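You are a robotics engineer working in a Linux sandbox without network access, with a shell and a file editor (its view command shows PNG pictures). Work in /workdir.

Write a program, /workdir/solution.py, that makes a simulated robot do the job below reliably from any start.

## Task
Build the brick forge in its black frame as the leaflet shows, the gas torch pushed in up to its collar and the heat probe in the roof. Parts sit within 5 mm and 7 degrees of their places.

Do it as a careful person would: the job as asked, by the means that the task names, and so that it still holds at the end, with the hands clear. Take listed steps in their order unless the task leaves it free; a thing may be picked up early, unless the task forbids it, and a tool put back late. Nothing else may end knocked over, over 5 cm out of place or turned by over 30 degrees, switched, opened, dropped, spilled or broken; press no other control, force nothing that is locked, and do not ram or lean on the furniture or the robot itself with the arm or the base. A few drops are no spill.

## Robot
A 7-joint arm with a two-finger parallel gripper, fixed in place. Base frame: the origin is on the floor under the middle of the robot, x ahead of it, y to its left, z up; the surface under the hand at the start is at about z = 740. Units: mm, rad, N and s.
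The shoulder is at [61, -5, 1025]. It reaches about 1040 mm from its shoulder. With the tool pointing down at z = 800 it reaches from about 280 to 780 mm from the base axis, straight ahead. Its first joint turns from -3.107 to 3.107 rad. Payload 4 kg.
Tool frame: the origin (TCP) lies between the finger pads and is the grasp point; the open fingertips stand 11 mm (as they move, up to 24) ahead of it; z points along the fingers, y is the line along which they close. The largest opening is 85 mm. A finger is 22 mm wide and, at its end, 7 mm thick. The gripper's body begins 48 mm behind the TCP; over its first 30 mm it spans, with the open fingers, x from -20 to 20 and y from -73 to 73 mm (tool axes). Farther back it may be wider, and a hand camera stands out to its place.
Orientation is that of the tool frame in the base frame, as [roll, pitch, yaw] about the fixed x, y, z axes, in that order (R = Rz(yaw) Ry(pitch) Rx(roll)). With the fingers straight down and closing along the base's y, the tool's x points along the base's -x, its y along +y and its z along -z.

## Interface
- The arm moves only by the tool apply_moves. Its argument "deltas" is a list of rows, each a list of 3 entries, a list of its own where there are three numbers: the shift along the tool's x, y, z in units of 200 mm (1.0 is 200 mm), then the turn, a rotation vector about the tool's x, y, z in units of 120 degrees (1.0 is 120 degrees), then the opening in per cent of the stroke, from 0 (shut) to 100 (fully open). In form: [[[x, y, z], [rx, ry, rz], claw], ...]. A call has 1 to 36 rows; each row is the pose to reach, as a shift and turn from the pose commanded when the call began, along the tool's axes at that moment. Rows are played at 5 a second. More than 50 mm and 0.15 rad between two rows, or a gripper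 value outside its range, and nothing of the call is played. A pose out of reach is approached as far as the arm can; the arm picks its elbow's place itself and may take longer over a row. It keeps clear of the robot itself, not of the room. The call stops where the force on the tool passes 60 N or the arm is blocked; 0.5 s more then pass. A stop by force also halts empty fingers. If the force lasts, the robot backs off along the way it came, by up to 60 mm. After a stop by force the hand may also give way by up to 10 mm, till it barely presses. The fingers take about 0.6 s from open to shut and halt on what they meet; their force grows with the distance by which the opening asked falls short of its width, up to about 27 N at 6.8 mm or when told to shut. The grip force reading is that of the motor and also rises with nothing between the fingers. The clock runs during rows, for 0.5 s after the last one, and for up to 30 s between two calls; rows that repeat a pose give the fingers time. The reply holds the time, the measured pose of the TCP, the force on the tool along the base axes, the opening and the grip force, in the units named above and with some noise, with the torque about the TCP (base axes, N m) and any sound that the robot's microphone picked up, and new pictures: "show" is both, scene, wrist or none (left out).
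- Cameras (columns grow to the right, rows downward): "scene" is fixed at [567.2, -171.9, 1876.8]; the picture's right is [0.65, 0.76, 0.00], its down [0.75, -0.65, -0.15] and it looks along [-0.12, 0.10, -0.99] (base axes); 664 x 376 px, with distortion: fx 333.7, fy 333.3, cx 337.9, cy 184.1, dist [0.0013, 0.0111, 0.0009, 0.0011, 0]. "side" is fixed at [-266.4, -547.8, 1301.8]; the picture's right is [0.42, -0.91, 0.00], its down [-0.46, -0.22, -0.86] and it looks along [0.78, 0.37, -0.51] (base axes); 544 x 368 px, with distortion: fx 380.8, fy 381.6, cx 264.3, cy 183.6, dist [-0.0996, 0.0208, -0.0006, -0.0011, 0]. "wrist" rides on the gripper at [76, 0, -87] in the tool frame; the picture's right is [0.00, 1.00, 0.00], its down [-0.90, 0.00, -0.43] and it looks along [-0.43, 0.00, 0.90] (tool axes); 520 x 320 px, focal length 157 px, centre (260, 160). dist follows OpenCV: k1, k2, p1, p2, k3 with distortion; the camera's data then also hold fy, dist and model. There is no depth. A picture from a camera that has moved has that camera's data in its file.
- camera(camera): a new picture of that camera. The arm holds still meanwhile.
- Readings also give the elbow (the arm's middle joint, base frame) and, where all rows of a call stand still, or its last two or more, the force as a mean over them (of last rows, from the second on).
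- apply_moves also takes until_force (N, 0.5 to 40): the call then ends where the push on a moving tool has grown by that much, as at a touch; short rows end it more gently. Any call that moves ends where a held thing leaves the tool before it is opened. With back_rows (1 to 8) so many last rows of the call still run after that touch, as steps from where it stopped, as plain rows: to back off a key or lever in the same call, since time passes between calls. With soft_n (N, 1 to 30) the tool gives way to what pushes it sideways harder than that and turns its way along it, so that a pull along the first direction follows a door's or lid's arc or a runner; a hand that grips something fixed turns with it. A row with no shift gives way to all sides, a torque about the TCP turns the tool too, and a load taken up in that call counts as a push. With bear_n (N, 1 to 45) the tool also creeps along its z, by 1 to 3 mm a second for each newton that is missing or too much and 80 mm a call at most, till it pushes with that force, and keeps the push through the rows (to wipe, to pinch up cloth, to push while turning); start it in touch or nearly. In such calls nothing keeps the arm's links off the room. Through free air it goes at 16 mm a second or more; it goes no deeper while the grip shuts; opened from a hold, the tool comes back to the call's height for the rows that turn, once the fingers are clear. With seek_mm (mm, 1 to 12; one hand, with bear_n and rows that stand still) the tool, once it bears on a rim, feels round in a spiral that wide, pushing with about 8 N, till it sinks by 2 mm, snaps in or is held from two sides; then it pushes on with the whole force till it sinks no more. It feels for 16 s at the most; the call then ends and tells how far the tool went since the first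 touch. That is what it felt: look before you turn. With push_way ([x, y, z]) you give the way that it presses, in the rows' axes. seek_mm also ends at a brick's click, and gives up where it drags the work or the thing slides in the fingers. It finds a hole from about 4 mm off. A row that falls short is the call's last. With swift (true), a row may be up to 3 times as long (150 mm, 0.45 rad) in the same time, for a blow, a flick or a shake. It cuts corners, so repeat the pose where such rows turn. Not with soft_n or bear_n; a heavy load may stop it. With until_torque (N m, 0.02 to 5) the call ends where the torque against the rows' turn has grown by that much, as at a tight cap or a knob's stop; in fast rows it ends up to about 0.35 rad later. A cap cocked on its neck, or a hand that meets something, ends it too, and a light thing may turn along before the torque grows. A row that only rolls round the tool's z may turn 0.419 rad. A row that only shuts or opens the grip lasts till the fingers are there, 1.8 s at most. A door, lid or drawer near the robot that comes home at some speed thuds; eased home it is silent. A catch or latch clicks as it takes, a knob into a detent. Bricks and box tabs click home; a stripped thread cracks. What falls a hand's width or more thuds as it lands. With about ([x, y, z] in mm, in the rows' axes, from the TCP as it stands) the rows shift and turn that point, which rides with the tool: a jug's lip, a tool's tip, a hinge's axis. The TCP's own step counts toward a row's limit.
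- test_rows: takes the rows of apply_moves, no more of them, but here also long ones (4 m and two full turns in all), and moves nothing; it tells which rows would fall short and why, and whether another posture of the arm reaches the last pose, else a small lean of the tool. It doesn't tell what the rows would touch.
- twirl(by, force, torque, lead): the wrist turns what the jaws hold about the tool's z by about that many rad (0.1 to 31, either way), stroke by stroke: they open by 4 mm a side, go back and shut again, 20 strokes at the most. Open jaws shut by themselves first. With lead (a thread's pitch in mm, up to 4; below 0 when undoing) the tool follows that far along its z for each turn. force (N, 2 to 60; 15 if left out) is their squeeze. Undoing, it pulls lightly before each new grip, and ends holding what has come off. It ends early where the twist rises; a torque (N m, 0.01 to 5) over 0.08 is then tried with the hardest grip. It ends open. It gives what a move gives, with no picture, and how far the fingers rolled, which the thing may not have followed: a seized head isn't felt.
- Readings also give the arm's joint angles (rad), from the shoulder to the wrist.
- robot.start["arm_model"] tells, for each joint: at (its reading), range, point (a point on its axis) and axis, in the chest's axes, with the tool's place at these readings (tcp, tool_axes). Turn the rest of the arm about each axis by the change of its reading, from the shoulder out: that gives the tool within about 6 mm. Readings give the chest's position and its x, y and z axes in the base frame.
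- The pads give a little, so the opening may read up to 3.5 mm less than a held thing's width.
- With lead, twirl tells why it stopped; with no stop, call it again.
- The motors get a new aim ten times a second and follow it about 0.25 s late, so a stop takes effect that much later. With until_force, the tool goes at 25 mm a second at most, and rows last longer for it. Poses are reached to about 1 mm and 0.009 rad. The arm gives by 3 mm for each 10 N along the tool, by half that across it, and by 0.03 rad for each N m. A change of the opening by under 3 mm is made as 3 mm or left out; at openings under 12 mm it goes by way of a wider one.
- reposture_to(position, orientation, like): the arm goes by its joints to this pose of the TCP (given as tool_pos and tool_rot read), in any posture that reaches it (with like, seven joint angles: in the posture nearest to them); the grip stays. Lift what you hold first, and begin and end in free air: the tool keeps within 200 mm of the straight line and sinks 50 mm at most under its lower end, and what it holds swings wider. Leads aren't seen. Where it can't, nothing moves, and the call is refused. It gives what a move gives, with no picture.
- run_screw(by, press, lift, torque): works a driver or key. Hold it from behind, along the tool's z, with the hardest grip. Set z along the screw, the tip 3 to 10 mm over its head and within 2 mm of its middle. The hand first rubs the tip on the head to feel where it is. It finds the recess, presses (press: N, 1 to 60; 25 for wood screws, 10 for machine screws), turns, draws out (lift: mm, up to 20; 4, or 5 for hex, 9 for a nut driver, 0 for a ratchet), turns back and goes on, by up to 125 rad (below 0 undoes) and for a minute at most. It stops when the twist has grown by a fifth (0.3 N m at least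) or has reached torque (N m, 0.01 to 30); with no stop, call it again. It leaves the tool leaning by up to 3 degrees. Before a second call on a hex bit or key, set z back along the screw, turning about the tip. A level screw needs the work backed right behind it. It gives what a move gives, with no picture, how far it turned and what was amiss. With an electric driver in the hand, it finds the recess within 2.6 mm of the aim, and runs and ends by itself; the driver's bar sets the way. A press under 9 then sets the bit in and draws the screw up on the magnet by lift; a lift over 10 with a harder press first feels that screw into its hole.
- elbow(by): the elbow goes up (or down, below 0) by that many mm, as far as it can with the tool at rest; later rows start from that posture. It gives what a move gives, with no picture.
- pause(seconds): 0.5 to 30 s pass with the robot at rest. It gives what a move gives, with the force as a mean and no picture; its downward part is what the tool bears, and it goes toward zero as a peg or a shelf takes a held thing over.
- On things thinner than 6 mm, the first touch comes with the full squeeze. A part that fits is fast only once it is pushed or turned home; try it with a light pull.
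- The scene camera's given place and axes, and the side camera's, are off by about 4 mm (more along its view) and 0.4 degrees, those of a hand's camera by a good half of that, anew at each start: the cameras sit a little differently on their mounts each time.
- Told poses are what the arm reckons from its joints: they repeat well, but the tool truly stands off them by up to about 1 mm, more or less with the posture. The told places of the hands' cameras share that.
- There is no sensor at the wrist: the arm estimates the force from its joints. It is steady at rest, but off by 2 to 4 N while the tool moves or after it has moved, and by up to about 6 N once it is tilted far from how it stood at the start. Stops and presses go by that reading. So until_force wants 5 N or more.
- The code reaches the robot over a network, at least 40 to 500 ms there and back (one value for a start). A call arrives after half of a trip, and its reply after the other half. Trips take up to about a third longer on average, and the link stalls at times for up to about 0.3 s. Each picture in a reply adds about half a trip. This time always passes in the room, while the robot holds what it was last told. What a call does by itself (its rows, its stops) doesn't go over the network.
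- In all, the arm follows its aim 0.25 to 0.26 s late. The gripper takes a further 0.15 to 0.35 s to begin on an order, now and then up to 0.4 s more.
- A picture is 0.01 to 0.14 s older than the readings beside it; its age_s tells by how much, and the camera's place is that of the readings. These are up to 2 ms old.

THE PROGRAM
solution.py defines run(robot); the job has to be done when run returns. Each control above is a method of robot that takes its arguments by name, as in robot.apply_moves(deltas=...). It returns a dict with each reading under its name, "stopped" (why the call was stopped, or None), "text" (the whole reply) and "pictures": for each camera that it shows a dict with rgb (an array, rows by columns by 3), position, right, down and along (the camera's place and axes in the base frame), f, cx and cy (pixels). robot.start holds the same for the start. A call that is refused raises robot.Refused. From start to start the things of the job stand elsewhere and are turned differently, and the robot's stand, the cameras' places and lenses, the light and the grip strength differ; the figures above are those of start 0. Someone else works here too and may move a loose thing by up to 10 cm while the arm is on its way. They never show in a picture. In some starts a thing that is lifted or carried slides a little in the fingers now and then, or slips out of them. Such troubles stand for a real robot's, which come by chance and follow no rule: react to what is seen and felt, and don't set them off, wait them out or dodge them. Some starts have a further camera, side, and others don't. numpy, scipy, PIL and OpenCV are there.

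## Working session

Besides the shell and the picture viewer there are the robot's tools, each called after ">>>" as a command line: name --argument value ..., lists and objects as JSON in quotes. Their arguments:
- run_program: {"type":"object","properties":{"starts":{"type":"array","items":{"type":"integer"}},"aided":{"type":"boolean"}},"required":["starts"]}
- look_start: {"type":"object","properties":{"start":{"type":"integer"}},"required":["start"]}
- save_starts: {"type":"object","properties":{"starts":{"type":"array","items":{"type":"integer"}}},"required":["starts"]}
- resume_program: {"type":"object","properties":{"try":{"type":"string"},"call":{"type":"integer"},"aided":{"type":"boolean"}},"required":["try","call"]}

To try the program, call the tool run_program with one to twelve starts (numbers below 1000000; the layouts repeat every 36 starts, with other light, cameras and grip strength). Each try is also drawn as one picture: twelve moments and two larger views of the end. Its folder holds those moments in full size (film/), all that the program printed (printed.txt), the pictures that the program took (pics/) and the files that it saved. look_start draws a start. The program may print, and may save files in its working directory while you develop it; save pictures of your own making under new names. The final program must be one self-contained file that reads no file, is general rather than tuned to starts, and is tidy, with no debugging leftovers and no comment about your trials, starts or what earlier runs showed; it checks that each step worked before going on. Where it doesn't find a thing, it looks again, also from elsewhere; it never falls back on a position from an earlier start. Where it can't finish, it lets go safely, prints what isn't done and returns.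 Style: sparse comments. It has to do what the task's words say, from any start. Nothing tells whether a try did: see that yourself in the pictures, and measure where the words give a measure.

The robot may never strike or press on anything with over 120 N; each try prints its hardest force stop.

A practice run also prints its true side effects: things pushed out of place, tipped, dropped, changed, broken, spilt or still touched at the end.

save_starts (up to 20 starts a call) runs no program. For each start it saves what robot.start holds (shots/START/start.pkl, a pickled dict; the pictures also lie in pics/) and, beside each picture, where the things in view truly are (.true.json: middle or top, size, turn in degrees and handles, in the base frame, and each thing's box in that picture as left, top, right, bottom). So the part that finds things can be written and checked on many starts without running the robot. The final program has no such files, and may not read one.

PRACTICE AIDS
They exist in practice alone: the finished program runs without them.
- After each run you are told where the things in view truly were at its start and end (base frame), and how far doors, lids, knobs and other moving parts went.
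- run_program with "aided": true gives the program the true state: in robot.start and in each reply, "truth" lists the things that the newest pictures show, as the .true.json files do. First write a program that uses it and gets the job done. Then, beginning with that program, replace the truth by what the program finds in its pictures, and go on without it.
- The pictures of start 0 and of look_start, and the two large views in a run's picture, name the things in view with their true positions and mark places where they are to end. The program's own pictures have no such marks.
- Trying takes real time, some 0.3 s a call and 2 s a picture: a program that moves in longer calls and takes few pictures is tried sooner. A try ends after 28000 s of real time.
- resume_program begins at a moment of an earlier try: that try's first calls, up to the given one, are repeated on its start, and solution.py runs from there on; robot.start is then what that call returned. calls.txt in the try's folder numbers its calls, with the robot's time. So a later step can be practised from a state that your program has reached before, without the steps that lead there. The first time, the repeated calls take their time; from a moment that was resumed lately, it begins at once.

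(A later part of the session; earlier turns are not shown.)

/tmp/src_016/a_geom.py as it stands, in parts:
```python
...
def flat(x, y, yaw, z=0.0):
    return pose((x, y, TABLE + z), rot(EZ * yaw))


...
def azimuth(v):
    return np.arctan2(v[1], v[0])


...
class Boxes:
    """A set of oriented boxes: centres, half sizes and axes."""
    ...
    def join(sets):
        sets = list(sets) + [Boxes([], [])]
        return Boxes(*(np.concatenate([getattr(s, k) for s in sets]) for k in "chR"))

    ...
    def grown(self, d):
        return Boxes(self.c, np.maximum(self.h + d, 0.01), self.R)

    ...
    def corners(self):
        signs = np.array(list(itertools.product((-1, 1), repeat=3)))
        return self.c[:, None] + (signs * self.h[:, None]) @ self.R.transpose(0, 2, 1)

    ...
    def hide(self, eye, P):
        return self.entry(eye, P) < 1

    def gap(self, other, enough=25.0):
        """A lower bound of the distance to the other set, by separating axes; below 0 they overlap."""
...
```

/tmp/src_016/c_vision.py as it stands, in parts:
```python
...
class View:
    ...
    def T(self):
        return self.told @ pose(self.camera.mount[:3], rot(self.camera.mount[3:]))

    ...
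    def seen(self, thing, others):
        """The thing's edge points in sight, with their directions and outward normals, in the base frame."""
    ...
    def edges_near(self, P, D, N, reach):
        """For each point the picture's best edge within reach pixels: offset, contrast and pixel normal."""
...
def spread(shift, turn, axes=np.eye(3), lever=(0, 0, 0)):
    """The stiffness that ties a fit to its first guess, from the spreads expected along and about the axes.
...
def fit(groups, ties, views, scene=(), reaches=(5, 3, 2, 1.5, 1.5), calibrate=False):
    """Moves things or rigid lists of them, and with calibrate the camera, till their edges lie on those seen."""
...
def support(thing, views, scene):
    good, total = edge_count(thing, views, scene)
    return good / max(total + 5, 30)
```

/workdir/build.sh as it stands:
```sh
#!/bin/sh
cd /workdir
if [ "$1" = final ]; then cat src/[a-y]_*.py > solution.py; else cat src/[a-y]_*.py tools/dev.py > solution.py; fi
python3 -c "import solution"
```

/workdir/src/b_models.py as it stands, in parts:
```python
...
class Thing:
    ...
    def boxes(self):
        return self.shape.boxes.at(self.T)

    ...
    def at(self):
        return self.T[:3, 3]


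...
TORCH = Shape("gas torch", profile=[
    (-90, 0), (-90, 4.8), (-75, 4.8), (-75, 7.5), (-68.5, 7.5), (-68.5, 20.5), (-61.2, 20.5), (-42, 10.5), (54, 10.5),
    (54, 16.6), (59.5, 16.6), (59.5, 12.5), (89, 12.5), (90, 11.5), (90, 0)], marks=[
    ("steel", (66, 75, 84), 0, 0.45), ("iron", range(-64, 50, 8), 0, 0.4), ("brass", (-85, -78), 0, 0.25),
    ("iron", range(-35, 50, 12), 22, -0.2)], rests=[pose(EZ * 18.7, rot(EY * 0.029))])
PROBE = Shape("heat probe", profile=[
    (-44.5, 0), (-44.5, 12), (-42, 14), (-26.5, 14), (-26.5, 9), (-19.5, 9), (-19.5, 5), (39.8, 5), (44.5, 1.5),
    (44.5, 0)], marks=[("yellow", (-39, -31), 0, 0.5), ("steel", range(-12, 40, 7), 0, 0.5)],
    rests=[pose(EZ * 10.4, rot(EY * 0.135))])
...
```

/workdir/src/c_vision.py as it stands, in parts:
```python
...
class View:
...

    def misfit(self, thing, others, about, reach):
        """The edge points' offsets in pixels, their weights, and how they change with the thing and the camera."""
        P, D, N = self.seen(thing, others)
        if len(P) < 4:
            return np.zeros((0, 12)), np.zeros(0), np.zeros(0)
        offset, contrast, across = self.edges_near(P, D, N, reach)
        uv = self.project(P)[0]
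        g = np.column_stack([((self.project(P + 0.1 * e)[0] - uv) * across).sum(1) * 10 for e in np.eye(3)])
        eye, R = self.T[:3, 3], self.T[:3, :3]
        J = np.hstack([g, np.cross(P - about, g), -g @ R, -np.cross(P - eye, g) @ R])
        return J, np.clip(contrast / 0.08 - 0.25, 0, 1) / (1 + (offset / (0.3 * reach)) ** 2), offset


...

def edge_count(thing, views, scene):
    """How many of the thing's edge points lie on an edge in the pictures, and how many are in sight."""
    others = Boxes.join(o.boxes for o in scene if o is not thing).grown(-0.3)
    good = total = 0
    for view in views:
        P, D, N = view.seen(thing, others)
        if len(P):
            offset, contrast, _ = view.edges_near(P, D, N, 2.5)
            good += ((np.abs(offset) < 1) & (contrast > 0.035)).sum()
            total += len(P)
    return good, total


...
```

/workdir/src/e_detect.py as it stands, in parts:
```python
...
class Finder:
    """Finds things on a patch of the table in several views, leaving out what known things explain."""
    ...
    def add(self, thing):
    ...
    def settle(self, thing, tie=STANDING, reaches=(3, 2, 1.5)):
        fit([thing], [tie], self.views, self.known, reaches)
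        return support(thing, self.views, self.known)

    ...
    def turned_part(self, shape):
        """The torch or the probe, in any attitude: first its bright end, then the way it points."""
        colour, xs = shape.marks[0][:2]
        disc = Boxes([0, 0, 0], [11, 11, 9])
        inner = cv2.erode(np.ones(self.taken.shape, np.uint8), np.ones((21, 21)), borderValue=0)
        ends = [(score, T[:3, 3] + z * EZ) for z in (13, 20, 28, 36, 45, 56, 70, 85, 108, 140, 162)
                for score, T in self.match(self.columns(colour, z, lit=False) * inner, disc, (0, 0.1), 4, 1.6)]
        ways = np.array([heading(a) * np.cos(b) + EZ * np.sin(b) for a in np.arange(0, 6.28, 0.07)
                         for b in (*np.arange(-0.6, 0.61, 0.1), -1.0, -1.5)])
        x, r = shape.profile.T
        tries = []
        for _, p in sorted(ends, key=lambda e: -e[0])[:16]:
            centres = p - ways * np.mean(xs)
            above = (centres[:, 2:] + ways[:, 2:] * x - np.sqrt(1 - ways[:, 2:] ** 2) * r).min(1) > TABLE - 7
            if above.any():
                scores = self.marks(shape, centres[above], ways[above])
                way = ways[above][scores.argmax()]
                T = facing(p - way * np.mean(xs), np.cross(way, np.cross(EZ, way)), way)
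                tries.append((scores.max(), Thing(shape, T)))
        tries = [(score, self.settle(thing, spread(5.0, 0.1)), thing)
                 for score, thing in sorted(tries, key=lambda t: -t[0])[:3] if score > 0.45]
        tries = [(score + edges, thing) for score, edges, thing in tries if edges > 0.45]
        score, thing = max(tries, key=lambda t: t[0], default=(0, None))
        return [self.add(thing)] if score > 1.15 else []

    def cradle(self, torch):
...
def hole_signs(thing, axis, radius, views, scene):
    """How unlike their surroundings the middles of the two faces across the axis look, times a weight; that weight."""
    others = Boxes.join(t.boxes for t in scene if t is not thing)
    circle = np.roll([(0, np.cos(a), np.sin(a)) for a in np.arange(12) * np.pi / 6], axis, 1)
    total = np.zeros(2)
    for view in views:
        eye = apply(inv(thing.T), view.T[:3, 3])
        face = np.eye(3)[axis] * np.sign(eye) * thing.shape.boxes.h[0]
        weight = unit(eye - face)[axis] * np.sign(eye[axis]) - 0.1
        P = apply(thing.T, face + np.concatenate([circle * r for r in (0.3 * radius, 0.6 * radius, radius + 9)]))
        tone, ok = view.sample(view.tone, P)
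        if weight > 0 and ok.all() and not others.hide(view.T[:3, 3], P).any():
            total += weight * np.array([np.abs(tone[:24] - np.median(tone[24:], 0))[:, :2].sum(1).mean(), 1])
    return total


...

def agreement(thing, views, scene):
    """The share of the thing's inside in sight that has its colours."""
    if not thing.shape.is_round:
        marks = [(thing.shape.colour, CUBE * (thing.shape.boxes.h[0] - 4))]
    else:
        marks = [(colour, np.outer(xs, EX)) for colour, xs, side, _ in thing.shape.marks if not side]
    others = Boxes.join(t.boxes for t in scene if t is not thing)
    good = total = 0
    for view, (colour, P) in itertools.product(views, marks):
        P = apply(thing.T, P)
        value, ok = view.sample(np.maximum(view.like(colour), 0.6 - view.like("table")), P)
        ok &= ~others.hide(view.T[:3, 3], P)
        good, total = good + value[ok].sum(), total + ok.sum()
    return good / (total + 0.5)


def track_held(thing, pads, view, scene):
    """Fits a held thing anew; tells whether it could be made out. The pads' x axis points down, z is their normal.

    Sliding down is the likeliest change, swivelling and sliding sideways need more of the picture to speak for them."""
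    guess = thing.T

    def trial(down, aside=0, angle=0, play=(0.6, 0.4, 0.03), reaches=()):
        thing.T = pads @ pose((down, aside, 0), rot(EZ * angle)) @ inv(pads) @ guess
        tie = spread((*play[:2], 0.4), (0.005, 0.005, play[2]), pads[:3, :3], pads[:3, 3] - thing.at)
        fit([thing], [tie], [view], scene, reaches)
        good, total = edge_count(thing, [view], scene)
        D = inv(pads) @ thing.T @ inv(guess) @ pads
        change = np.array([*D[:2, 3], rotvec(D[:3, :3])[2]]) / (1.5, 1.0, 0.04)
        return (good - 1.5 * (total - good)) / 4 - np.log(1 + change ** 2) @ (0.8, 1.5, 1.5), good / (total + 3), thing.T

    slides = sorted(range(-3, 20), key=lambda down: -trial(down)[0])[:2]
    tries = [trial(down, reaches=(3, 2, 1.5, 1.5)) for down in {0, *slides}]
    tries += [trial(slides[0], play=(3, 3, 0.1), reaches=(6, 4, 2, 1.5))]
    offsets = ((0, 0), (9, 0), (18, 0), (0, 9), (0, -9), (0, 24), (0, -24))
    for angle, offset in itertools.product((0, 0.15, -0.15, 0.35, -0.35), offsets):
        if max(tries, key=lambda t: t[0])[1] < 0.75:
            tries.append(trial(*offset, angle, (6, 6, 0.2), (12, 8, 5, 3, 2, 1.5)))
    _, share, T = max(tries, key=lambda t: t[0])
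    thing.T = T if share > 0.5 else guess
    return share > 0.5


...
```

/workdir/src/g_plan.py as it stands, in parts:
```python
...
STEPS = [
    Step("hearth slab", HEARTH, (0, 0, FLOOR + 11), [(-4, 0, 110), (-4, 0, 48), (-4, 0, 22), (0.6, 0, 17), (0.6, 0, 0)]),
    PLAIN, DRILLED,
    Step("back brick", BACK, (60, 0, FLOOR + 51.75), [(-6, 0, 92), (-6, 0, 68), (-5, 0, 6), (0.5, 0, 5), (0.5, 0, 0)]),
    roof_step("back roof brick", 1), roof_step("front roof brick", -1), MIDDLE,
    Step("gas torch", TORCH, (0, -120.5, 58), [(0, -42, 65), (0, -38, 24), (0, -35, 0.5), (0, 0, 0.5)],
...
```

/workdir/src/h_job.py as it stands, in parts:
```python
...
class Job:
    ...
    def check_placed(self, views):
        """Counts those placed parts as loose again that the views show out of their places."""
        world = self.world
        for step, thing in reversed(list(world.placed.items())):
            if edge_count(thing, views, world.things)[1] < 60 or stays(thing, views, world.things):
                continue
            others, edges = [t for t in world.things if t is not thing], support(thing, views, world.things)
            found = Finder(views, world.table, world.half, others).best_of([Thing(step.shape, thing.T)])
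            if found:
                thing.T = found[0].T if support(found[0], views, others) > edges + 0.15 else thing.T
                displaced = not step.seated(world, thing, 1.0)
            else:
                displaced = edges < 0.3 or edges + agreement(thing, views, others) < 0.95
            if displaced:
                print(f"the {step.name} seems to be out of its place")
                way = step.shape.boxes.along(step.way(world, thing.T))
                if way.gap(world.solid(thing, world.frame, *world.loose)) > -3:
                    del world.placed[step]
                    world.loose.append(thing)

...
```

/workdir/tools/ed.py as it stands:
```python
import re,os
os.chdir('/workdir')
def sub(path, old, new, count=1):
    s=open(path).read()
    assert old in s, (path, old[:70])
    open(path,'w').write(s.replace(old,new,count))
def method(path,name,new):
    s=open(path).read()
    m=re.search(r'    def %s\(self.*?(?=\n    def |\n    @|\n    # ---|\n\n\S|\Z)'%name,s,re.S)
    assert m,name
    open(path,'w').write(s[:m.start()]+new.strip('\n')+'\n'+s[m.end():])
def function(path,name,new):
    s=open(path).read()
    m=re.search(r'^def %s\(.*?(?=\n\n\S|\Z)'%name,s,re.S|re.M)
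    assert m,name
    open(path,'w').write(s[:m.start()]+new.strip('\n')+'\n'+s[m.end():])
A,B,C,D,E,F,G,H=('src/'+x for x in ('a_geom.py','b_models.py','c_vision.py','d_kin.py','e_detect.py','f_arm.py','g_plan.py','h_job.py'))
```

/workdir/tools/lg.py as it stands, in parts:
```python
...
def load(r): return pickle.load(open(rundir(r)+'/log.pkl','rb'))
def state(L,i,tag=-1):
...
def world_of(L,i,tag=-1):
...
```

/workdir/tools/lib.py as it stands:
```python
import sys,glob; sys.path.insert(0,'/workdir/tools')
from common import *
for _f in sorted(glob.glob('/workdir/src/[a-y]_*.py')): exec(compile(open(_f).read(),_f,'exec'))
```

View /tmp/s.png

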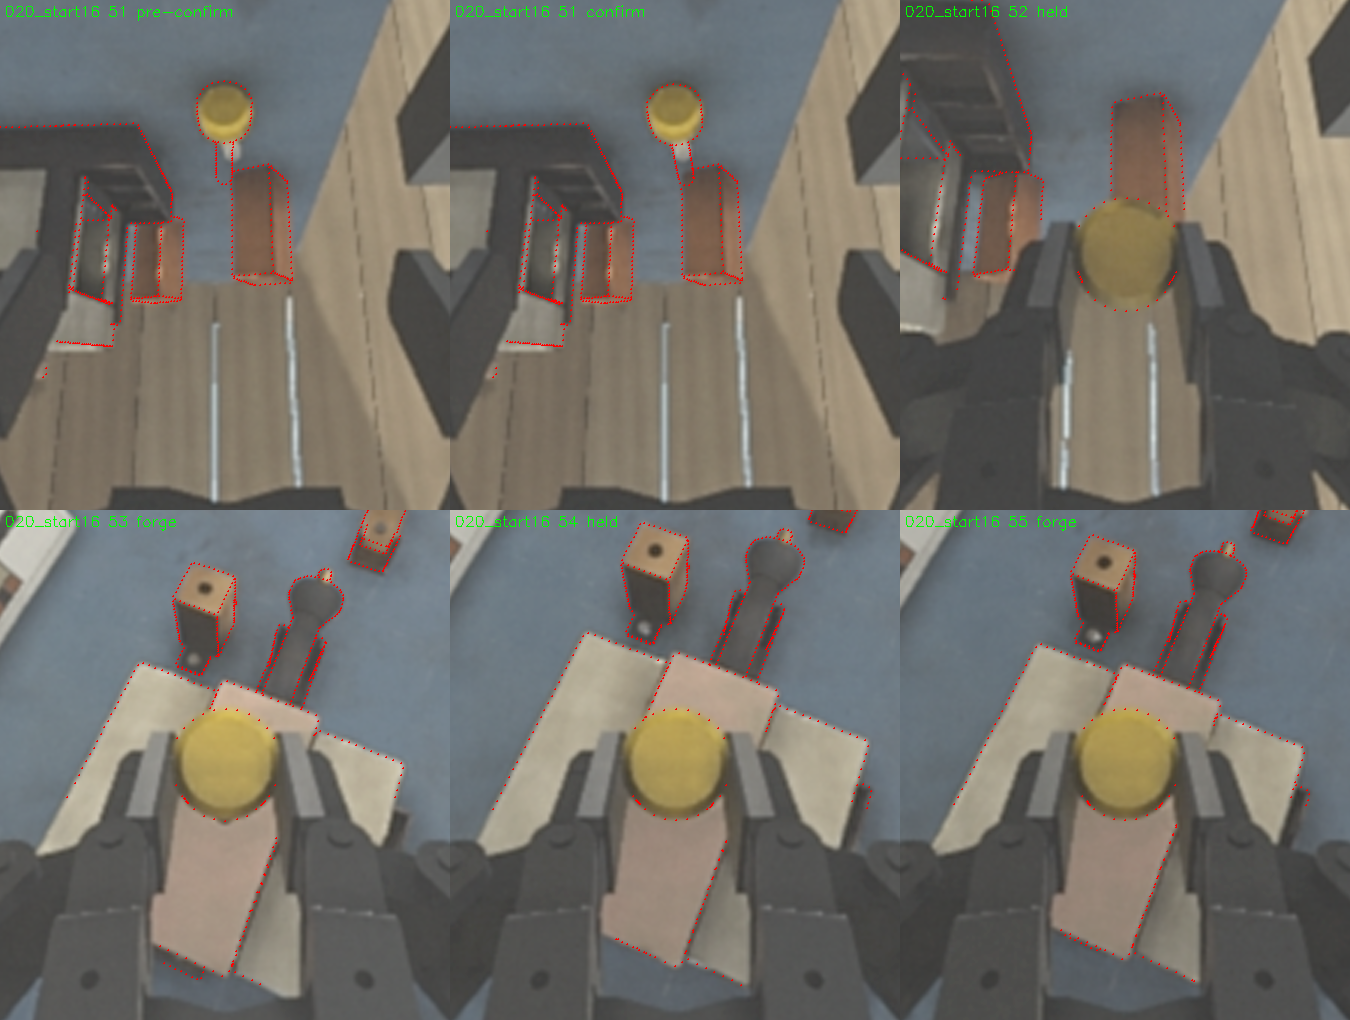

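```bash
cd /workdir/tools && cat sv.py h2.py | head -70; ls ../runs | tr '\n' ' '; cat > st1.py <<'EOF'
from lg import *
def shows_through(thing, views, scene):
    good=total=0
    rest=[t for t in scene if t is not thing]
    for view in views:
        for t in rest:
            if t.shape.colour and np.linalg.norm(t.at-thing.at)<200:
                P,D,N=view.seen(t,Boxes.join(o.boxes for o in rest if o is not t).grown(-0.3))
                k=thing.boxes.grown(-4).hide(view.T[:3,3],P)
                if k.any():
                    off,c,_=view.edges_near(P[k],D[k],N[k],2.5)
                    good+=((np.abs(off)<1)&(c>0.035)).sum(); total+=k.sum()
    return good,total
for r in sys.argv[1:]:
    L=load(r); out=[]; out2=[]
    for i,p in enumerate(L):
        tags=[n['tag'] for n in p['notes']]
        if 'held' in tags:
            v,things,n=state(L,i,'held'); t=things[n['held']]
            s,a=support(t,[v],things),agreement(t,[v],things)
            if (a<0.8 or s<0.6) and i<100: out.append(f'{i}:{t.name[:5]} {s:.2f}/{a:.2f}')
        if 'accept' in tags:
            v,things,n=state(L,i,'accept'); tr=p['truth']
            w,_,_,_=world_of(L,i,'accept')
            if w.placed:
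                t=list(w.placed.values())
                st=[s for s in STEPS if s in w.placed][-1]; t=w.placed[st]
                if i<100: out2.append(f'{i}:{t.name[:5]} {support(t,[v],things):.2f}/{agreement(t,[v],things):.2f}/%d:%d'%shows_through(t,[v],things))
    print(r,'HELD',*out); print('   PLACED',*out2)
EOF
python3 st1.py 020_start30 020_start16 020_start17 020_start20 020_start21 020_start23 020_start27
```

```text
from lib import *
import sys
def survey(s):
    f=sorted(glob.glob(f'/workdir/runs/*_start{s}/survey.pkl'))[-1]
    return pickle.load(open(f,'rb'))
SH={'hearth slab':HEARTH,'plain wall brick':WALL,'drilled wall brick':WALL,'back brick':BACK,'roof brick':ROOF,'door brick':DOOR,'drilled roof brick':CROWN}
def true_things(tr):
    out=[]
    for t in tr:
        if t['name'] in SH:
            c=t['centre']; th=Thing(SH[t['name']],pose(c,rot(EZ*np.radians(t['yaw']+90)))); th.tname=t['name']; out.append(th)
    return out
def views(s):
    cam=Camera(); V=[View(p,cam,p['tool'],min(85,p['opening'])) for p in survey(s)]
    a,r=np.meshgrid(np.linspace(-2,2,140),np.linspace(350,800,40))
    cam.learn_table(V,np.stack([r*np.cos(a),r*np.sin(a),740+0*r],-1))
    return V
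HAVE=sorted({int(f.split('start')[1].split('/')[0]) for f in glob.glob('/workdir/runs/*/survey.pkl')})
def overlay(v,things,z=1.5,col=(255,0,0)):
    im=cv2.resize(np.uint8(v.rgb),None,fx=z,fy=z,interpolation=cv2.INTER_CUBIC)
    for t in things:
        P=v.seen(t,Boxes.join(o.boxes for o in things if o is not t).grown(-.3))[0]
        if len(P):
            uv=np.int32((v.project(P)[0]+.5)*z); im[uv[:,1],uv[:,0]]=col
            if z>=2: im[uv[:,1]-1,uv[:,0]]=col; im[uv[:,1],uv[:,0]-1]=col
    return im
def close_views():
    E=pickle.load(open('/workdir/runs/005_start29/e2.pkl','rb')); cam=Camera(); cam.mount[:]=(-0.5,-1.7,1.3,0.0035,0.005,0); cam.table=views(29)[0].camera.table
    return [View(p,cam,pose(p['tool_pos'],Rotation.from_euler('xyz',p['tool_rot']).as_matrix()),85) for p in E]
def crop(v,things,c,z=4,w=65,h=55):
    uv=v.project(np.array([c]))[0][0]; im=overlay(v,things,z)
    im=np.uint8(255*(im/255)**0.75); im=np.pad(im,((h*z,h*z),(w*z,w*z),(0,0))); u,vv=np.int32(np.clip(uv,0,[519,319])*z)
    return im[vv:vv+2*h*z,u:u+2*w*z]
from lg import *
import collections
res=collections.defaultdict(list)
for r in sys.argv[1:]:
    L=load(r); G=None; last=None
    for i,p in enumerate(L):
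        tags=[n['tag'] for n in p['notes']]
        if 'pre-held' not in tags: G=None; continue
        w,v,t,n=world_of(L,i,'pre-held')
        if t not in w.things: w.loose.append(t)
        j=Job.__new__(Job); j.world=w; j.held=t; j.width=n['width']; j.G=n['G'] if G is None else G
        old=[x for x in p['notes'] if x['tag']=='held'][0]; To=v.tool@inv(old['G'])
        inplace=any(s.shape is t.shape and np.linalg.norm(s.goals(w)[0][:3,3]-To[:3,3])<9 for s in STEPS)
        ok=Job.see_held(j,v); G=j.G
        tr=[x for x in p['truth'] if t.name in x['name']]
        if not tr: continue
        tr=min(tr,key=lambda x:np.linalg.norm(t.at-x['centre'])); e=t.at-tr['centre']; eo=To[:3,3]-tr['centre']
        res[t.name].append((*np.abs(e),*np.abs(eo)))
        if (np.abs(e).max()>2.2 or not ok) and not (r<"016" and t.shape is PROBE): print(r,i,t.name,ok,inplace,'new',e.round(1),'old',eo.round(1),f'{support(t,[v],w.things):.2f}')
for k,x in res.items(): print(k,len(x),np.mean(x,0).round(2))
003_start5 004_start5 005_start29 006_start29 006_start7 007_start7 008_start0 008_start1 008_start2 009_start10 009_start12 009_start13 009_start14 009_start19 009_start22 009_start24 009_start29 009_start3 009_start31 009_start34 009_start4 010_start4 011_start0 012_start0 013_start5 014_start4 014_start5 015_start0 015_start4 015_start5 015_start6 016_start0 016_start1 016_start12 016_start13 016_start3 016_start4 016_start5 016_start6 017_start11 017_start13 017_start15 017_start18 017_start19 017_start27 017_start3 017_start6 017_start8 017_start9 018_start15 019_start15 020_start16 020_start17 020_start20 020_start21 020_start23 020_start25 020_start26 020_start27 020_start28 020_start30 020_start30 HELD 29:roof  0.62/0.48 59:gas t 0.89/0.75 78:gas t 0.81/0.79 93:gas t 0.86/0.79
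   PLACED 12:heart 0.89/0.00/0:0 17:wall  0.90/0.00/0:0 22:wall  0.93/0.00/0:0 27:back  0.88/0.00/0:0 32:roof  0.48/0.00/0:0 37:roof  0.94/0.00/0:0 42:drill 0.91/0.00/0:0
020_start16 HELD 34:roof  0.92/0.76 52:heat  0.76/0.64 53:heat  0.81/0.65 54:heat  0.86/0.65 55:heat  0.86/0.65 56:heat  0.86/0.65 57:heat  0.86/0.65 58:heat  0.78/0.75 70:door  0.33/0.80
   PLACED 12:heart 0.92/0.00/0:0 17:wall  0.89/0.00/0:0 22:wall  0.91/0.00/0:0 27:back  0.85/0.00/0:0 32:roof  0.82/0.00/0:0 37:roof  0.91/0.00/0:0 42:drill 0.95/0.00/0:0 50:gas t 0.77/0.00/0:0 59:heat  0.33/0.00/0:0 66:door  0.90/0.00/0:0 71:door  0.47/0.00/0:0
020_start17 HELD 58:gas t 0.00/0.00 66:heat  0.82/0.59 71:door  0.33/0.80
   PLACED 12:heart 0.93/0.00/0:0 19:wall  0.87/0.00/0:0 24:wall  0.94/0.00/0:0 29:back  0.88/0.00/0:0 34:roof  0.79/0.00/0:0 39:roof  0.92/0.00/0:0 44:drill 0.90/0.00/0:0 59:gas t 0.50/0.00/0:0 67:heat  0.85/0.00/0:0 72:door  0.47/0.00/0:0 97:heat  0.50/0.00/0:0
020_start20 HELD 79:heat  0.83/0.54 88:door  0.89/0.78 89:door  0.33/0.77
   PLACED 24:heart 0.95/0.00/0:0 29:wall  0.90/0.00/0:0 34:wall  0.94/0.00/0:0 39:back  0.88/0.00/0:0 44:roof  0.89/0.00/0:0 49:roof  0.93/0.00/0:0 54:drill 0.92/0.00/0:0 72:gas t 0.54/0.00/0:0 80:heat  0.63/0.00/0:0 85:door  0.92/0.00/0:0 90:door  0.47/0.00/0:0
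020_start21 HELD 77:heat  0.86/0.64 78:heat  0.83/0.64 79:heat  0.77/0.76 93:door  0.87/0.75 94:door  0.33/0.84 99:door  0.33/0.68
   PLACED 12:heart 0.91/0.00/0:0 17:wall  0.88/0.00/0:0 36:wall  0.94/0.00/0:0 52:back  0.88/0.00/0:0 57:roof  0.91/0.00/0:0 62:roof  0.88/0.00/0:0 67:drill 0.92/0.00/0:0 72:gas t 0.77/0.00/0:0 80:heat  0.37/0.00/0:0 95:door  0.47/0.00/0:0
020_start23 HELD 72:heat  0.90/0.64 73:heat  0.79/0.48 78:door  0.33/0.54 91:door  0.90/0.77 92:door  0.33/0.53
   PLACED 12:heart 0.93/0.00/0:0 17:wall  0.89/0.00/0:0 32:wall  0.95/0.00/0:0 37:back  0.63/0.00/0:0 42:roof  0.88/0.00/0:0 56:roof  0.90/0.00/0:0 61:drill 0.94/0.00/0:0 69:gas t 0.75/0.00/0:0 74:heat  0.73/0.00/0:0 79:door  0.47/0.00/0:0 93:door  0.47/0.00/0:0
020_start27 HELD 10:heat  0.89/0.79 69:heat  0.90/0.57 70:heat  0.79/0.48
   PLACED 15:heart 0.92/0.00/0:0 20:wall  0.87/0.00/0:0 25:wall  0.93/0.00/0:0 30:back  0.61/0.00/0:0 35:roof  0.91/0.00/0:0 40:roof  0.90/0.00/0:0 54:drill 0.89/0.00/0:0 66:gas t 0.88/0.00/0:0 71:heat  0.73/0.00/0:0 76:door  0.90/0.00/0:0 81:door  0.88/0.00/0:0
```

```bash
cd /workdir/tools && sed -i "s/w,_,_,_=world_of(L,i,'accept')/w,v,_,_=world_of(L,i,'accept'); things=w.things/" st1.py && (python3 st1.py 020_start30 020_start16 020_start17 020_start20 020_start21 020_start23 020_start27 020_start25 020_start26 020_start28 > /tmp/a.txt & python3 st1.py 017_start11 017_start13 017_start15 017_start18 017_start19 017_start3 017_start6 017_start8 017_start9 > /tmp/b.txt; wait); grep -h PLACED /tmp/a.txt; grep -h "HELD" /tmp/b.txt;  grep -h PLACED /tmp/b.txt
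```

```text
   PLACED 12:heart 0.91/0.92/0:0 17:wall  0.90/0.97/7:49 22:wall  0.93/0.91/2:43 27:back  0.89/0.84/2:24 32:roof  0.51/0.82/100:110 37:roof  0.94/0.96/8:108 42:drill 0.92/0.94/22:120
   PLACED 12:heart 0.93/0.95/0:0 17:wall  0.89/0.97/0:76 22:wall  0.91/0.97/0:5 27:back  0.89/0.86/0:25 32:roof  0.84/0.92/0:110 37:roof  0.91/0.97/0:113 42:drill 0.96/0.96/1:118 50:gas t 0.82/0.92/0:0 59:heat  0.56/0.80/0:0 66:door  0.94/0.98/0:28 71:door  0.80/0.96/0:12
   PLACED 12:heart 0.94/0.96/0:0 19:wall  0.87/0.98/0:85 24:wall  0.95/0.98/0:51 29:back  0.89/0.94/0:20 34:roof  0.81/0.96/0:136 39:roof  0.92/0.98/0:105 44:drill 0.91/0.94/3:93 59:gas t 0.92/0.89/0:7 67:heat  0.90/0.80/2:7 72:door  0.80/0.97/1:12 97:heat  0.61/0.66/0:0
   PLACED 24:heart 0.95/0.98/0:0 29:wall  0.90/0.96/0:92 34:wall  0.95/0.95/0:96 39:back  0.88/0.94/0:9 44:roof  0.89/0.96/0:120 49:roof  0.93/0.98/0:98 54:drill 0.92/0.96/0:93 72:gas t 0.72/0.92/0:1 80:heat  0.86/0.80/1:6 85:door  0.94/0.98/0:33 90:door  0.80/0.94/3:11
   PLACED 12:heart 0.92/0.95/0:0 17:wall  0.88/0.98/1:45 36:wall  0.95/0.94/2:88 52:back  0.90/0.86/1:23 57:roof  0.91/0.88/1:129 62:roof  0.88/0.96/2:111 67:drill 0.93/0.95/2:114 72:gas t 0.89/0.92/1:3 80:heat  0.88/0.80/0:0 95:door  0.80/0.85/8:12
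   PLACED 12:heart 0.94/0.93/0:0 17:wall  0.89/0.97/0:79 32:wall  0.94/0.95/1:38 37:back  0.71/0.86/0:20 42:roof  0.88/0.95/0:138 56:roof  0.90/0.94/0:106 61:drill 0.94/0.94/1:157 69:gas t 0.86/0.92/1:7 74:heat  0.84/0.79/0:0 79:door  0.80/0.95/0:12 93:door  0.80/0.93/6:12
   PLACED 15:heart 0.93/0.95/0:0 20:wall  0.87/0.96/0:44 25:wall  0.93/0.96/4:67 30:back  0.71/0.95/2:23 35:roof  0.91/0.92/0:116 40:roof  0.90/0.91/5:121 54:drill 0.94/0.95/11:177 66:gas t 0.92/0.92/2:4 71:heat  0.88/0.57/9:12 76:door  0.92/0.98/6:40 81:door  0.92/0.97/7:36
   PLACED 12:heart 0.94/0.89/0:0 17:wall  0.94/0.98/5:46 22:wall  0.95/0.93/6:110 27:back  0.85/0.77/3:25 32:roof  0.89/0.94/3:133 37:roof  0.85/0.97/4:113 42:drill 0.89/0.93/8:94 47:gas t 0.90/0.90/3:5 55:heat  0.81/0.80/4:6 60:door  0.73/0.93/7:12 65:door  0.73/0.95/9:12
   PLACED 12:heart 0.95/0.79/0:0 17:wall  0.89/0.94/0:37 22:wall  0.94/0.85/1:103 27:back  0.74/0.80/0:21 41:roof  0.85/0.76/0:122 46:roof  0.86/0.95/0:113 51:drill 0.94/0.94/2:177 56:gas t 0.86/0.94/0:3 61:heat  0.90/0.68/2:7 66:door  0.73/0.90/5:11 71:door  0.73/0.84/1:11
   PLACED 12:heart 0.93/0.97/0:0 17:wall  0.90/0.94/0:80 22:wall  0.94/0.95/0:51 27:back  0.80/0.95/0:21 32:roof  0.90/0.98/0:111 37:roof  0.87/0.98/0:112 42:drill 0.86/0.97/0:121 51:gas t 0.81/0.92/0:6 60:heat  0.86/0.80/3:7 65:door  0.80/0.86/1:12 70:door  0.80/0.90/2:14
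017_start11 HELD 34:roof  0.87/0.73 54:heat  0.85/0.58 59:door  0.33/0.85 73:door  0.33/0.84
017_start13 HELD 76:heat  0.91/0.77 78:heat  0.88/0.78 79:heat  0.87/0.57 80:heat  0.74/0.48 85:door  0.33/0.70 90:door  0.33/0.85 92:door  0.33/0.88
017_start15 HELD 71:heat  0.85/0.48
017_start18 HELD 57:heat  0.82/0.69 69:door  0.33/0.54
017_start19 HELD 59:heat  0.90/0.79 60:heat  0.87/0.53 69:door  0.86/0.76 70:door  0.33/0.56
017_start3 HELD 26:back  0.43/0.86 53:heat  0.89/0.70 54:heat  0.91/0.79 56:heat  0.78/0.59 57:heat  0.78/0.64 58:heat  0.70/0.78
017_start6 HELD 11:heart 0.83/0.78 36:roof  0.87/0.79 51:gas t 0.53/0.84 68:heat  0.74/0.62 73:door  0.33/0.79 77:door  0.90/0.79 78:door  0.33/0.79
017_start8 HELD 60:heat  0.84/0.60 70:door  0.33/0.56
017_start9 HELD 55:heat  0.88/0.63 56:heat  0.76/0.65 57:heat  0.70/0.80
   PLACED 12:heart 0.94/0.95/0:0 17:wall  0.91/0.98/0:44 22:wall  0.93/0.95/0:57 27:back  0.85/0.91/0:22 32:roof  0.85/0.96/0:124 37:roof  0.90/0.91/0:115 42:drill 0.95/0.94/0:160 47:gas t 0.88/0.92/0:3 55:heat  0.86/0.80/2:7 60:door  0.80/0.93/1:12 74:door  0.80/0.96/0:12
   PLACED 12:heart 0.93/0.97/0:0 19:wall  0.86/0.98/0:61 24:wall  0.93/0.98/0:18 29:back  0.87/0.85/1:24 48:roof  0.86/0.96/0:88 53:roof  0.91/0.98/0:108 68:drill 0.92/0.95/1:113 73:gas t 0.82/0.92/0:0 81:heat  0.88/0.66/1:6 86:door  0.73/0.95/0:13 93:door  0.80/0.96/0:11
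   PLACED 15:heart 0.93/0.98/0:0 28:wall  0.93/0.96/1:77 42:wall  0.94/0.94/0:90 47:back  0.79/0.97/1:22 52:roof  0.92/0.98/0:131 57:roof  0.82/0.98/0:110 62:drill 0.93/0.91/2:162 67:gas t 0.90/0.92/0:4 72:heat  0.90/0.79/4:7 81:heat  0.47/0.00/0:0
   PLACED 12:heart 0.91/0.96/0:0 19:wall  0.90/0.98/1:86 24:wall  0.93/0.96/0:61 29:back  0.83/0.94/0:13 34:roof  0.86/0.95/0:131 39:roof  0.88/0.98/0:108 44:drill 0.85/0.96/1:160 52:gas t 0.86/0.92/1:4 58:heat  0.90/0.69/7:11 65:door  0.94/0.98/0:28 70:door  0.80/0.95/9:14
   PLACED 15:heart 0.95/0.95/0:0 20:wall  0.90/0.98/0:45 31:wall  0.94/0.97/0:97 36:back  0.77/0.87/0:19 41:roof  0.84/0.96/0:110 46:roof  0.88/0.96/1:114 51:drill 0.92/0.96/3:120 56:gas t 0.92/0.93/2:6 61:heat  0.90/0.72/2:7 66:door  0.86/0.98/1:33 71:door  0.73/0.93/9:12
   PLACED 12:heart 0.93/0.98/0:0 17:wall  0.86/0.94/0:56 22:wall  0.94/0.94/1:62 27:back  0.88/0.92/0:2 32:roof  0.92/0.96/0:112 37:roof  0.92/0.98/0:113 42:drill 0.91/0.93/0:179 50:gas t 0.81/0.93/0:2 59:heat  0.81/0.80/0:0 64:door  0.94/0.98/0:28 69:door  0.94/0.98/0:35
   PLACED 12:heart 0.94/0.93/0:0 19:wall  0.89/0.96/9:49 24:wall  0.93/0.96/8:47 29:back  0.81/0.88/5:25 34:roof  0.88/0.96/16:101 39:roof  0.92/0.91/20:107 44:drill 0.95/0.96/17:76 52:gas t 0.88/0.88/3:4 69:heat  0.90/0.79/7:7 74:door  0.80/0.95/7:12 79:door  0.80/0.91/6:12
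   PLACED 12:heart 0.94/0.95/0:0 17:wall  0.90/0.92/7:77 22:wall  0.94/0.91/3:26 27:back  0.89/0.94/3:22 32:roof  0.93/0.96/10:115 46:roof  0.85/0.94/4:98 51:drill 0.92/0.95/6:92 56:gas t 0.68/0.89/1:1 61:heat  0.88/0.79/5:10 66:door  0.90/0.98/13:35 71:door  0.77/0.94/9:12
   PLACED 12:heart 0.94/0.98/0:0 17:wall  0.89/0.96/4:91 22:wall  0.95/0.96/2:74 27:back  0.72/0.97/2:26 32:roof  0.84/0.97/0:133 37:roof  0.92/0.98/0:111 42:drill 0.92/0.94/4:161 50:gas t 0.90/0.92/0:4 58:heat  0.70/0.80/0:0 63:door  0.90/0.98/4:34 68:door  0.92/0.98/1:27
```

```bash
cd /workdir && cp -r src /tmp/src_020 && cd tools && python3 - <<'EOF'
from ed import *
function(E,'stays','''
def shows_through(thing, views, scene):
    """Whether the views show the edges of neighbours that the thing would hide if it were there."""
    others, good, total = [t for t in scene if t is not thing], 0, 0
    for other in (t for t in others if t.shape.colour and np.linalg.norm(t.at - thing.at) < 160):
        screen = Boxes.join(t.boxes for t in others if t is not other).grown(-0.3)
        for view in views:
            P, D, N = view.seen(other, screen)
            hidden = thing.boxes.grown(-4).hide(view.T[:3, 3], P)
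            good, total = good + view.on_edges(P[hidden], D[hidden], N[hidden]), total + hidden.sum()
    return good > 0.55 * (total + 15 * len(views))


def stays(thing, views, scene):
    """Whether the views show the thing where it was."""
    twin, others = Thing(thing.shape, thing.T), [t for t in scene if t is not thing]
    fit([twin], [spread(1.0, 0.01)], views, others, (2, 1.5))
    return support(twin, views, others) + 0.3 * agreement(twin, views, others) > 0.88 \\
        and not shows_through(twin, views, others)
''')
sub(C,'''    def misfit(self''','''    def on_edges(self, P, D, N):
        """How many of the points lie on an edge of the picture."""
        if not len(P):
            return 0
        offset, contrast, _ = self.edges_near(P, D, N, 2.5)
        return ((np.abs(offset) < 1) & (contrast > 0.035)).sum()

    def misfit(self''')
function(C,'edge_count','''
def edge_count(thing, views, scene):
    """How many of the thing's edge points lie on an edge in the pictures, and how many are in sight."""
    others = Boxes.join(o.boxes for o in scene if o is not thing).grown(-0.3)
    seen = [view.seen(thing, others) for view in views]
    return sum(view.on_edges(*points) for view, points in zip(views, seen)), sum(len(points[0]) for points in seen)
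''')
sub(E,'''    tries += [trial(slides[0], play=(3, 3, 0.1), reaches=(6, 4, 2, 1.5))]
''','''    tries += [trial(slides[0], play=(3, 3, 0.1), reaches=(6, 4, 2, 1.5))]
    length = thing.shape.boxes.h[0].max() if thing.shape.rests and not thing.shape.is_round else 45
    sideways = max(np.outer(np.arange(6, length + 9, 1.5), (1, -1)).ravel(), key=lambda aside: trial(0, aside)[0])
    tries += [trial(0, sideways, play=(1, 2, 0.03), reaches=(3, 2, 1.5, 1.5))]
''')
sub(E,"length = thing.shape.boxes.h[0].max() if thing.shape.rests and not thing.shape.is_round else 45\n    sideways = max(np.outer(np.arange(6, length + 9, 1.5), (1, -1)).ravel(), key=lambda aside: trial(0, aside)[0])",
 "half = np.abs(thing.shape.boxes.corners() @ guess[:3, :3].T @ pads[:3, 1]).max()\n    sideways = max(np.outer(np.arange(6, half + 9, 1.5), (1, -1)).ravel(), key=lambda aside: trial(0, aside)[0])")
sub(E,'''    _, share, T = max(tries, key=lambda t: t[0])
    thing.T = T if share > 0.5 else guess
    return share > 0.5''','''    _, share, thing.T = max(tries, key=lambda t: t[0])
    seen = share > 0.5 and agreement(thing, [view], scene) > (0.4 if thing.shape.is_round else 0.6)
    thing.T = thing.T if seen else guess
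    return seen''')
EOF
cd /workdir && ./build.sh final && cd tools && cat lib.py && (python3 h2.py 020_start30 020_start16 020_start17 020_start20 020_start21 > /tmp/a.txt 2>&1 & python3 h2.py 020_start23 020_start27 020_start25 017_start3 017_start6 017_start13 017_start9 > /tmp/b.txt 2>&1; sleep 560; cat /tmp/a.txt /tmp/b.txt) & sleep 300; cat /tmp/a.txt /tmp/b.txt
```

```text
import sys,glob; sys.path.insert(0,'/workdir/tools')
from common import *
for _f in sorted(glob.glob('/workdir/src/[a-y]_*.py')): exec(compile(open(_f).read(),_f,'exec'))
020_start23 78 door brick False True new [0.4 0.5 3.2] old [ 0.8  0.5 -1.1] 0.00
020_start23 92 door brick False True new [-0.9  0.1 -0.8] old [-0.9  0.1 -0.8] 0.33
020_start27 18 wall brick True False new [-0.5 -1.2 -2.4] old [-0.5 -1.2 -2.4] 0.89
020_start25 59 door brick False True new [ 0.7  0.2 -0.5] old [ 0.7  0.2 -0.5] 0.33
hearth slab 21 [0.66 0.59 0.77 0.66 0.59 0.77]
wall brick 47 [0.57 0.6  0.72 0.57 0.6  0.72]
back brick 21 [0.49 0.52 0.43 0.49 0.52 0.43]
roof brick 42 [0.41 0.45 0.34 0.41 0.45 0.34]
drilled roof brick 22 [0.44 0.43 0.53 0.44 0.43 0.53]
gas torch 35 [0.49 0.45 0.86 0.49 0.45 0.86]
heat probe 33 [0.66 0.43 0.54 0.66 0.43 0.54]
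door brick 46 [0.61 0.44 0.71 0.62 0.44 0.67]
```

```bash
cd /workdir/tools && cat /tmp/a.txt; python3 - <<'EOF'
from ed import *
sub(E,'''def agreement(thing, views, scene):
    """The share of the thing's inside in sight that has its colours."""''','''def agreement(thing, views, scene, credit=0):
    """The share of the thing's inside in sight that has its colours; so many points are taken on credit."""''')
sub(E,'''    others = Boxes.join(t.boxes for t in scene if t is not thing)
    good = total = 0
    for view, (colour, P)''','''    others = Boxes.join(t.boxes for t in scene if t is not thing)
    good = total = credit
    for view, (colour, P)''')
sub(E,"agreement(thing, [view], scene) > (0.4 if thing.shape.is_round else 0.6)","agreement(thing, [view], scene, 3) > (0.5 if thing.shape.is_round else 0.65)")
# resting prior
sub(E,'''        tries = [(score, self.settle(thing, spread(5.0, 0.1)), thing)
                 for score, thing in sorted(tries, key=lambda t: -t[0])[:3] if score > 0.45]
        tries = [(score + edges, thing) for score, edges, thing in tries if edges > 0.45]
        score, thing = max(tries, key=lambda t: t[0], default=(0, None))
        return [self.add(thing)] if score > 1.15 else []
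''','''        tries = [(score + edges, thing) for score, guess in sorted(tries, key=lambda t: -t[0])[:3] if score > 0.45
                 for edges, thing in self.attitudes(guess) if edges > 0.45]
        score, thing = max(tries, key=lambda t: t[0], default=(0, None))
        return [self.add(thing)] if score > 1.15 else []

    def attitudes(self, thing):
        """The turned thing fitted freely and fitted as it rests on the table, which is likelier where nothing props it."""
        yield self.settle(thing, spread(5.0, 0.1)), thing
        twin = Thing(thing.shape, flat(*thing.at[:2], azimuth(thing.T[:3, 0])) @ thing.shape.rests[0])
        edges = self.settle(twin, spread((5, 5, 0.02), (1e-4, 1e-4, 0.1)), (4, 3, 2, 1.5))
        yield edges + 0.1 * (twin.boxes.gap(Boxes.join(t.boxes for t in self.known)) > 2), twin
''')
EOF
cat > tp.py <<'EOF'
from lg import *
import collections
for r in sys.argv[1:]:
    L=load(r); idx=[i for i in range(8) if any(n['tag']=='stock' for n in L[i]['notes'])]
    for use in (idx[:5],):
        S=[state(L,i,'stock') for i in use]; cam=S[0][0].camera
        views=[s[0] for s in S]
        things=[t for t in S[0][1] if not t.shape.is_round and t.name not in('clutter','torch stand')]
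        out=[]
        F=Finder(views,*S[0][2]['board'],things)
        for shape in (PROBE,TORCH):
            f=F.turned_part(shape)
            tr=[x for p in L[:5] for x in p['truth'] if shape.name in x['name']]
            old=[t for t in S[0][1] if t.shape is shape]
            if f and tr: out.append(f"{shape.name[-5:]} new {(f[0].at-tr[0]['centre']).round(1)} {f[0].T[2,0]:.2f} old {(old[0].at-tr[0]['centre']).round(1) if old else None} {old[0].T[2,0] if old else 0:.2f} tilt {tr[0]['tilt']}")
            else: out.append('none')
        print(r,*out,flush=True)
EOF
(python3 tp.py 020_start16 020_start17 020_start20 020_start21 020_start23 020_start25 020_start26 020_start27 020_start28 016_start0 016_start12 016_start4 016_start1 017_start11 017_start13 017_start15 017_start18 017_start19 017_start3 017_start6 017_start8 017_start9 009_start10 009_start14 009_start24 009_start31 009_start34 2>&1 | tail -40); cat /tmp/a.txt
```

```text
020_start16 probe new [0.1 0.4 0.4] -0.13 old [2.8 0.9 8.4] 0.11 tilt 82 torch new [ 0.8  1.7 -0.4] 0.04 old [ 1.   1.6 -0.4] 0.04 tilt 0
020_start17 probe new [-1.4  0.9  0.4] -0.13 old [-0.7  0.9  0.6] -0.14 tilt 82 torch new [-0.1  1.3 -0.8] 0.02 old [ 0.1  1.3 -0.7] 0.02 tilt 0
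020_start20 probe new [-1.2 -0.1  0.4] -0.13 old [-1.1  0.6  1.8] -0.14 tilt 82 torch new [-0.9  0.2 -0.3] -0.03 old [-0.7  1.6  1.5] -0.01 tilt 2
020_start21 probe new [-0.7  1.5  0.4] -0.13 old [-0.4  0.3  0.2] -0.12 tilt 82 torch new [-0.2  1.  -0.3] -0.03 old [ 0.3 -0.2 -1.1] -0.03 tilt 2
020_start23 probe new [0.5 0.1 0.4] -0.13 old [0.7 0.1 1. ] -0.14 tilt 82 torch new [0.3 0.3 0.9] 0.02 old [0.6 0.1 1. ] 0.02 tilt 0
020_start25 probe new [ 0.8 -1.7  0.4] -0.13 old [ 0.1 -0.8  1.7] -0.13 tilt 82 torch new [ 2.2 -1.5 -0.3] -0.03 old [ 2.6 -3.6 -1.2] -0.00 tilt 2
020_start26 probe new [-0.5 -0.2  0.4] -0.13 old [-0.2  0.1  1.6] -0.15 tilt 82 torch new [-1.1  0.4 -0.3] -0.03 old [-0.2  0.4 -1.3] -0.03 tilt 2
020_start27 probe new [-0.6 -1.1  0.3] -0.20 old [-1.2 -2.   0.5] -0.19 tilt 78 torch new [-0.1 -0.2  2.6] 0.01 old [-0.8 -1.7  0.6] 0.06 tilt 0
020_start28 probe new [0.3 0.3 0.4] -0.13 old [-1.4 -1.   9.8] 0.05 tilt 82 torch new [-0.3  0.9 -0.3] -0.03 old [-0.7  0.4  3.3] -0.01 tilt 2
016_start0 probe new [ 0.6 -0.   0.4] -0.13 old [1.  0.3 0.8] -0.10 tilt 82 torch new [ 0.5 -0.4 -0.3] -0.03 old [ 0.1 -0.5  1.6] -0.06 tilt 2
016_start12 probe new [-1.9 -0.1  0.9] -0.03 old [-2.4 -0.8  1. ] -0.03 tilt 87 torch new [-0.8  0.3 -0.3] -0.03 old [ -9.4 -10.9   0.4] 0.09 tilt 2
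016_start4 probe new [-0.   0.6  0.4] -0.13 old [0.  1.3 0.6] -0.13 tilt 82 torch new [-0.3 -0.4 -0.6] -0.09 old [ 0.   0.5 -0.9] -0.09 tilt 4
016_start1 probe new [-0.4 -0.9  0.4] -0.13 old [-0.4 -0.4  0.3] -0.12 tilt 82 torch new [-0.8  0.4  1. ] 0.04 old [-0.9  0.5  2.9] 0.02 tilt 0
017_start11 probe new [-0.8  1.1  0.4] -0.13 old [-0.9  3.5  0.9] -0.13 tilt 82 torch new [-0.3  0.7 -0.3] -0.03 old [ 0.   1.6 -1.7] -0.02 tilt 2
017_start13 probe new [0.2 0.1 0.4] -0.13 old [-0.7 -0.1  0.8] -0.14 tilt 82 torch new [0.6 0.4 0.1] -0.04 old [ 0.6  0.1 -0.1] -0.04 tilt 23
017_start15 probe new [ 0.2 -0.9  0.4] -0.13 old [ 0.8 -2.2  0.8] -0.15 tilt 82 torch new [ 0.5 -0.3  0.1] 0.02 old [ 1.3 -2.  -0.6] 0.00 tilt 0
017_start18 probe new [-0.2 -0.8  0.4] -0.13 old [ 0.2 -0.8  1.2] -0.13 tilt 82 torch new [ 0.3 -0.9 -1.4] 0.01 old [1.8 0.1 1.2] 0.02 tilt 0
017_start19 probe new [-1.4 -0.4  0.4] -0.19 old [-0.4 -1.2  0.5] -0.18 tilt 78 torch new [-0.1  0.1 -0.3] -0.03 old [-0.  -0.7  0.1] -0.02 tilt 2
017_start3 probe new [ 0.4 -1.1  0.4] -0.13 old [ 0.4 -0.   1.5] -0.09 tilt 83 torch new [-0.3 -0.7 -0.3] -0.03 old [ 1.2  0.5 -0.6] -0.03 tilt 2
017_start6 probe new [0.5 0.5 0.4] -0.13 old [0.6 1.5 1.2] -0.12 tilt 82 torch new [-0.7  0.9 -0.7] 0.05 old [-0.7  1.4  2.9] 0.02 tilt 0
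017_start8 probe new [-0.3  0.1  0.4] -0.13 old [-0.5 -0.7  0.8] -0.13 tilt 82 torch new [ 1.1  0.3 -0.3] -0.03 old [ 1.8 -1.4 -0.5] -0.02 tilt 2
017_start9 probe new [-1.2 -0.4  0.4] -0.13 old [-1.3  1.6  0.6] -0.16 tilt 82 torch new [-1.1  0.  -0.3] -0.03 old [-0.8  1.4 -0.7] -0.03 tilt 2
Traceback (most recent call last):
  File "/workdir/tools/tp.py", line 4, in <module>
    L=load(r); idx=[i for i in range(8) if any(n['tag']=='stock' for n in L[i]['notes'])]
  File "/workdir/tools/lg.py", line 4, in load
    def load(r): return pickle.load(open(rundir(r)+'/log.pkl','rb'))
                                    ~~~~^^^^^^^^^^^^^^^^^^^^^^^^^^^
FileNotFoundError: [Errno 2] No such file or directory: '/workdir/runs/009_start10/log.pkl'
```

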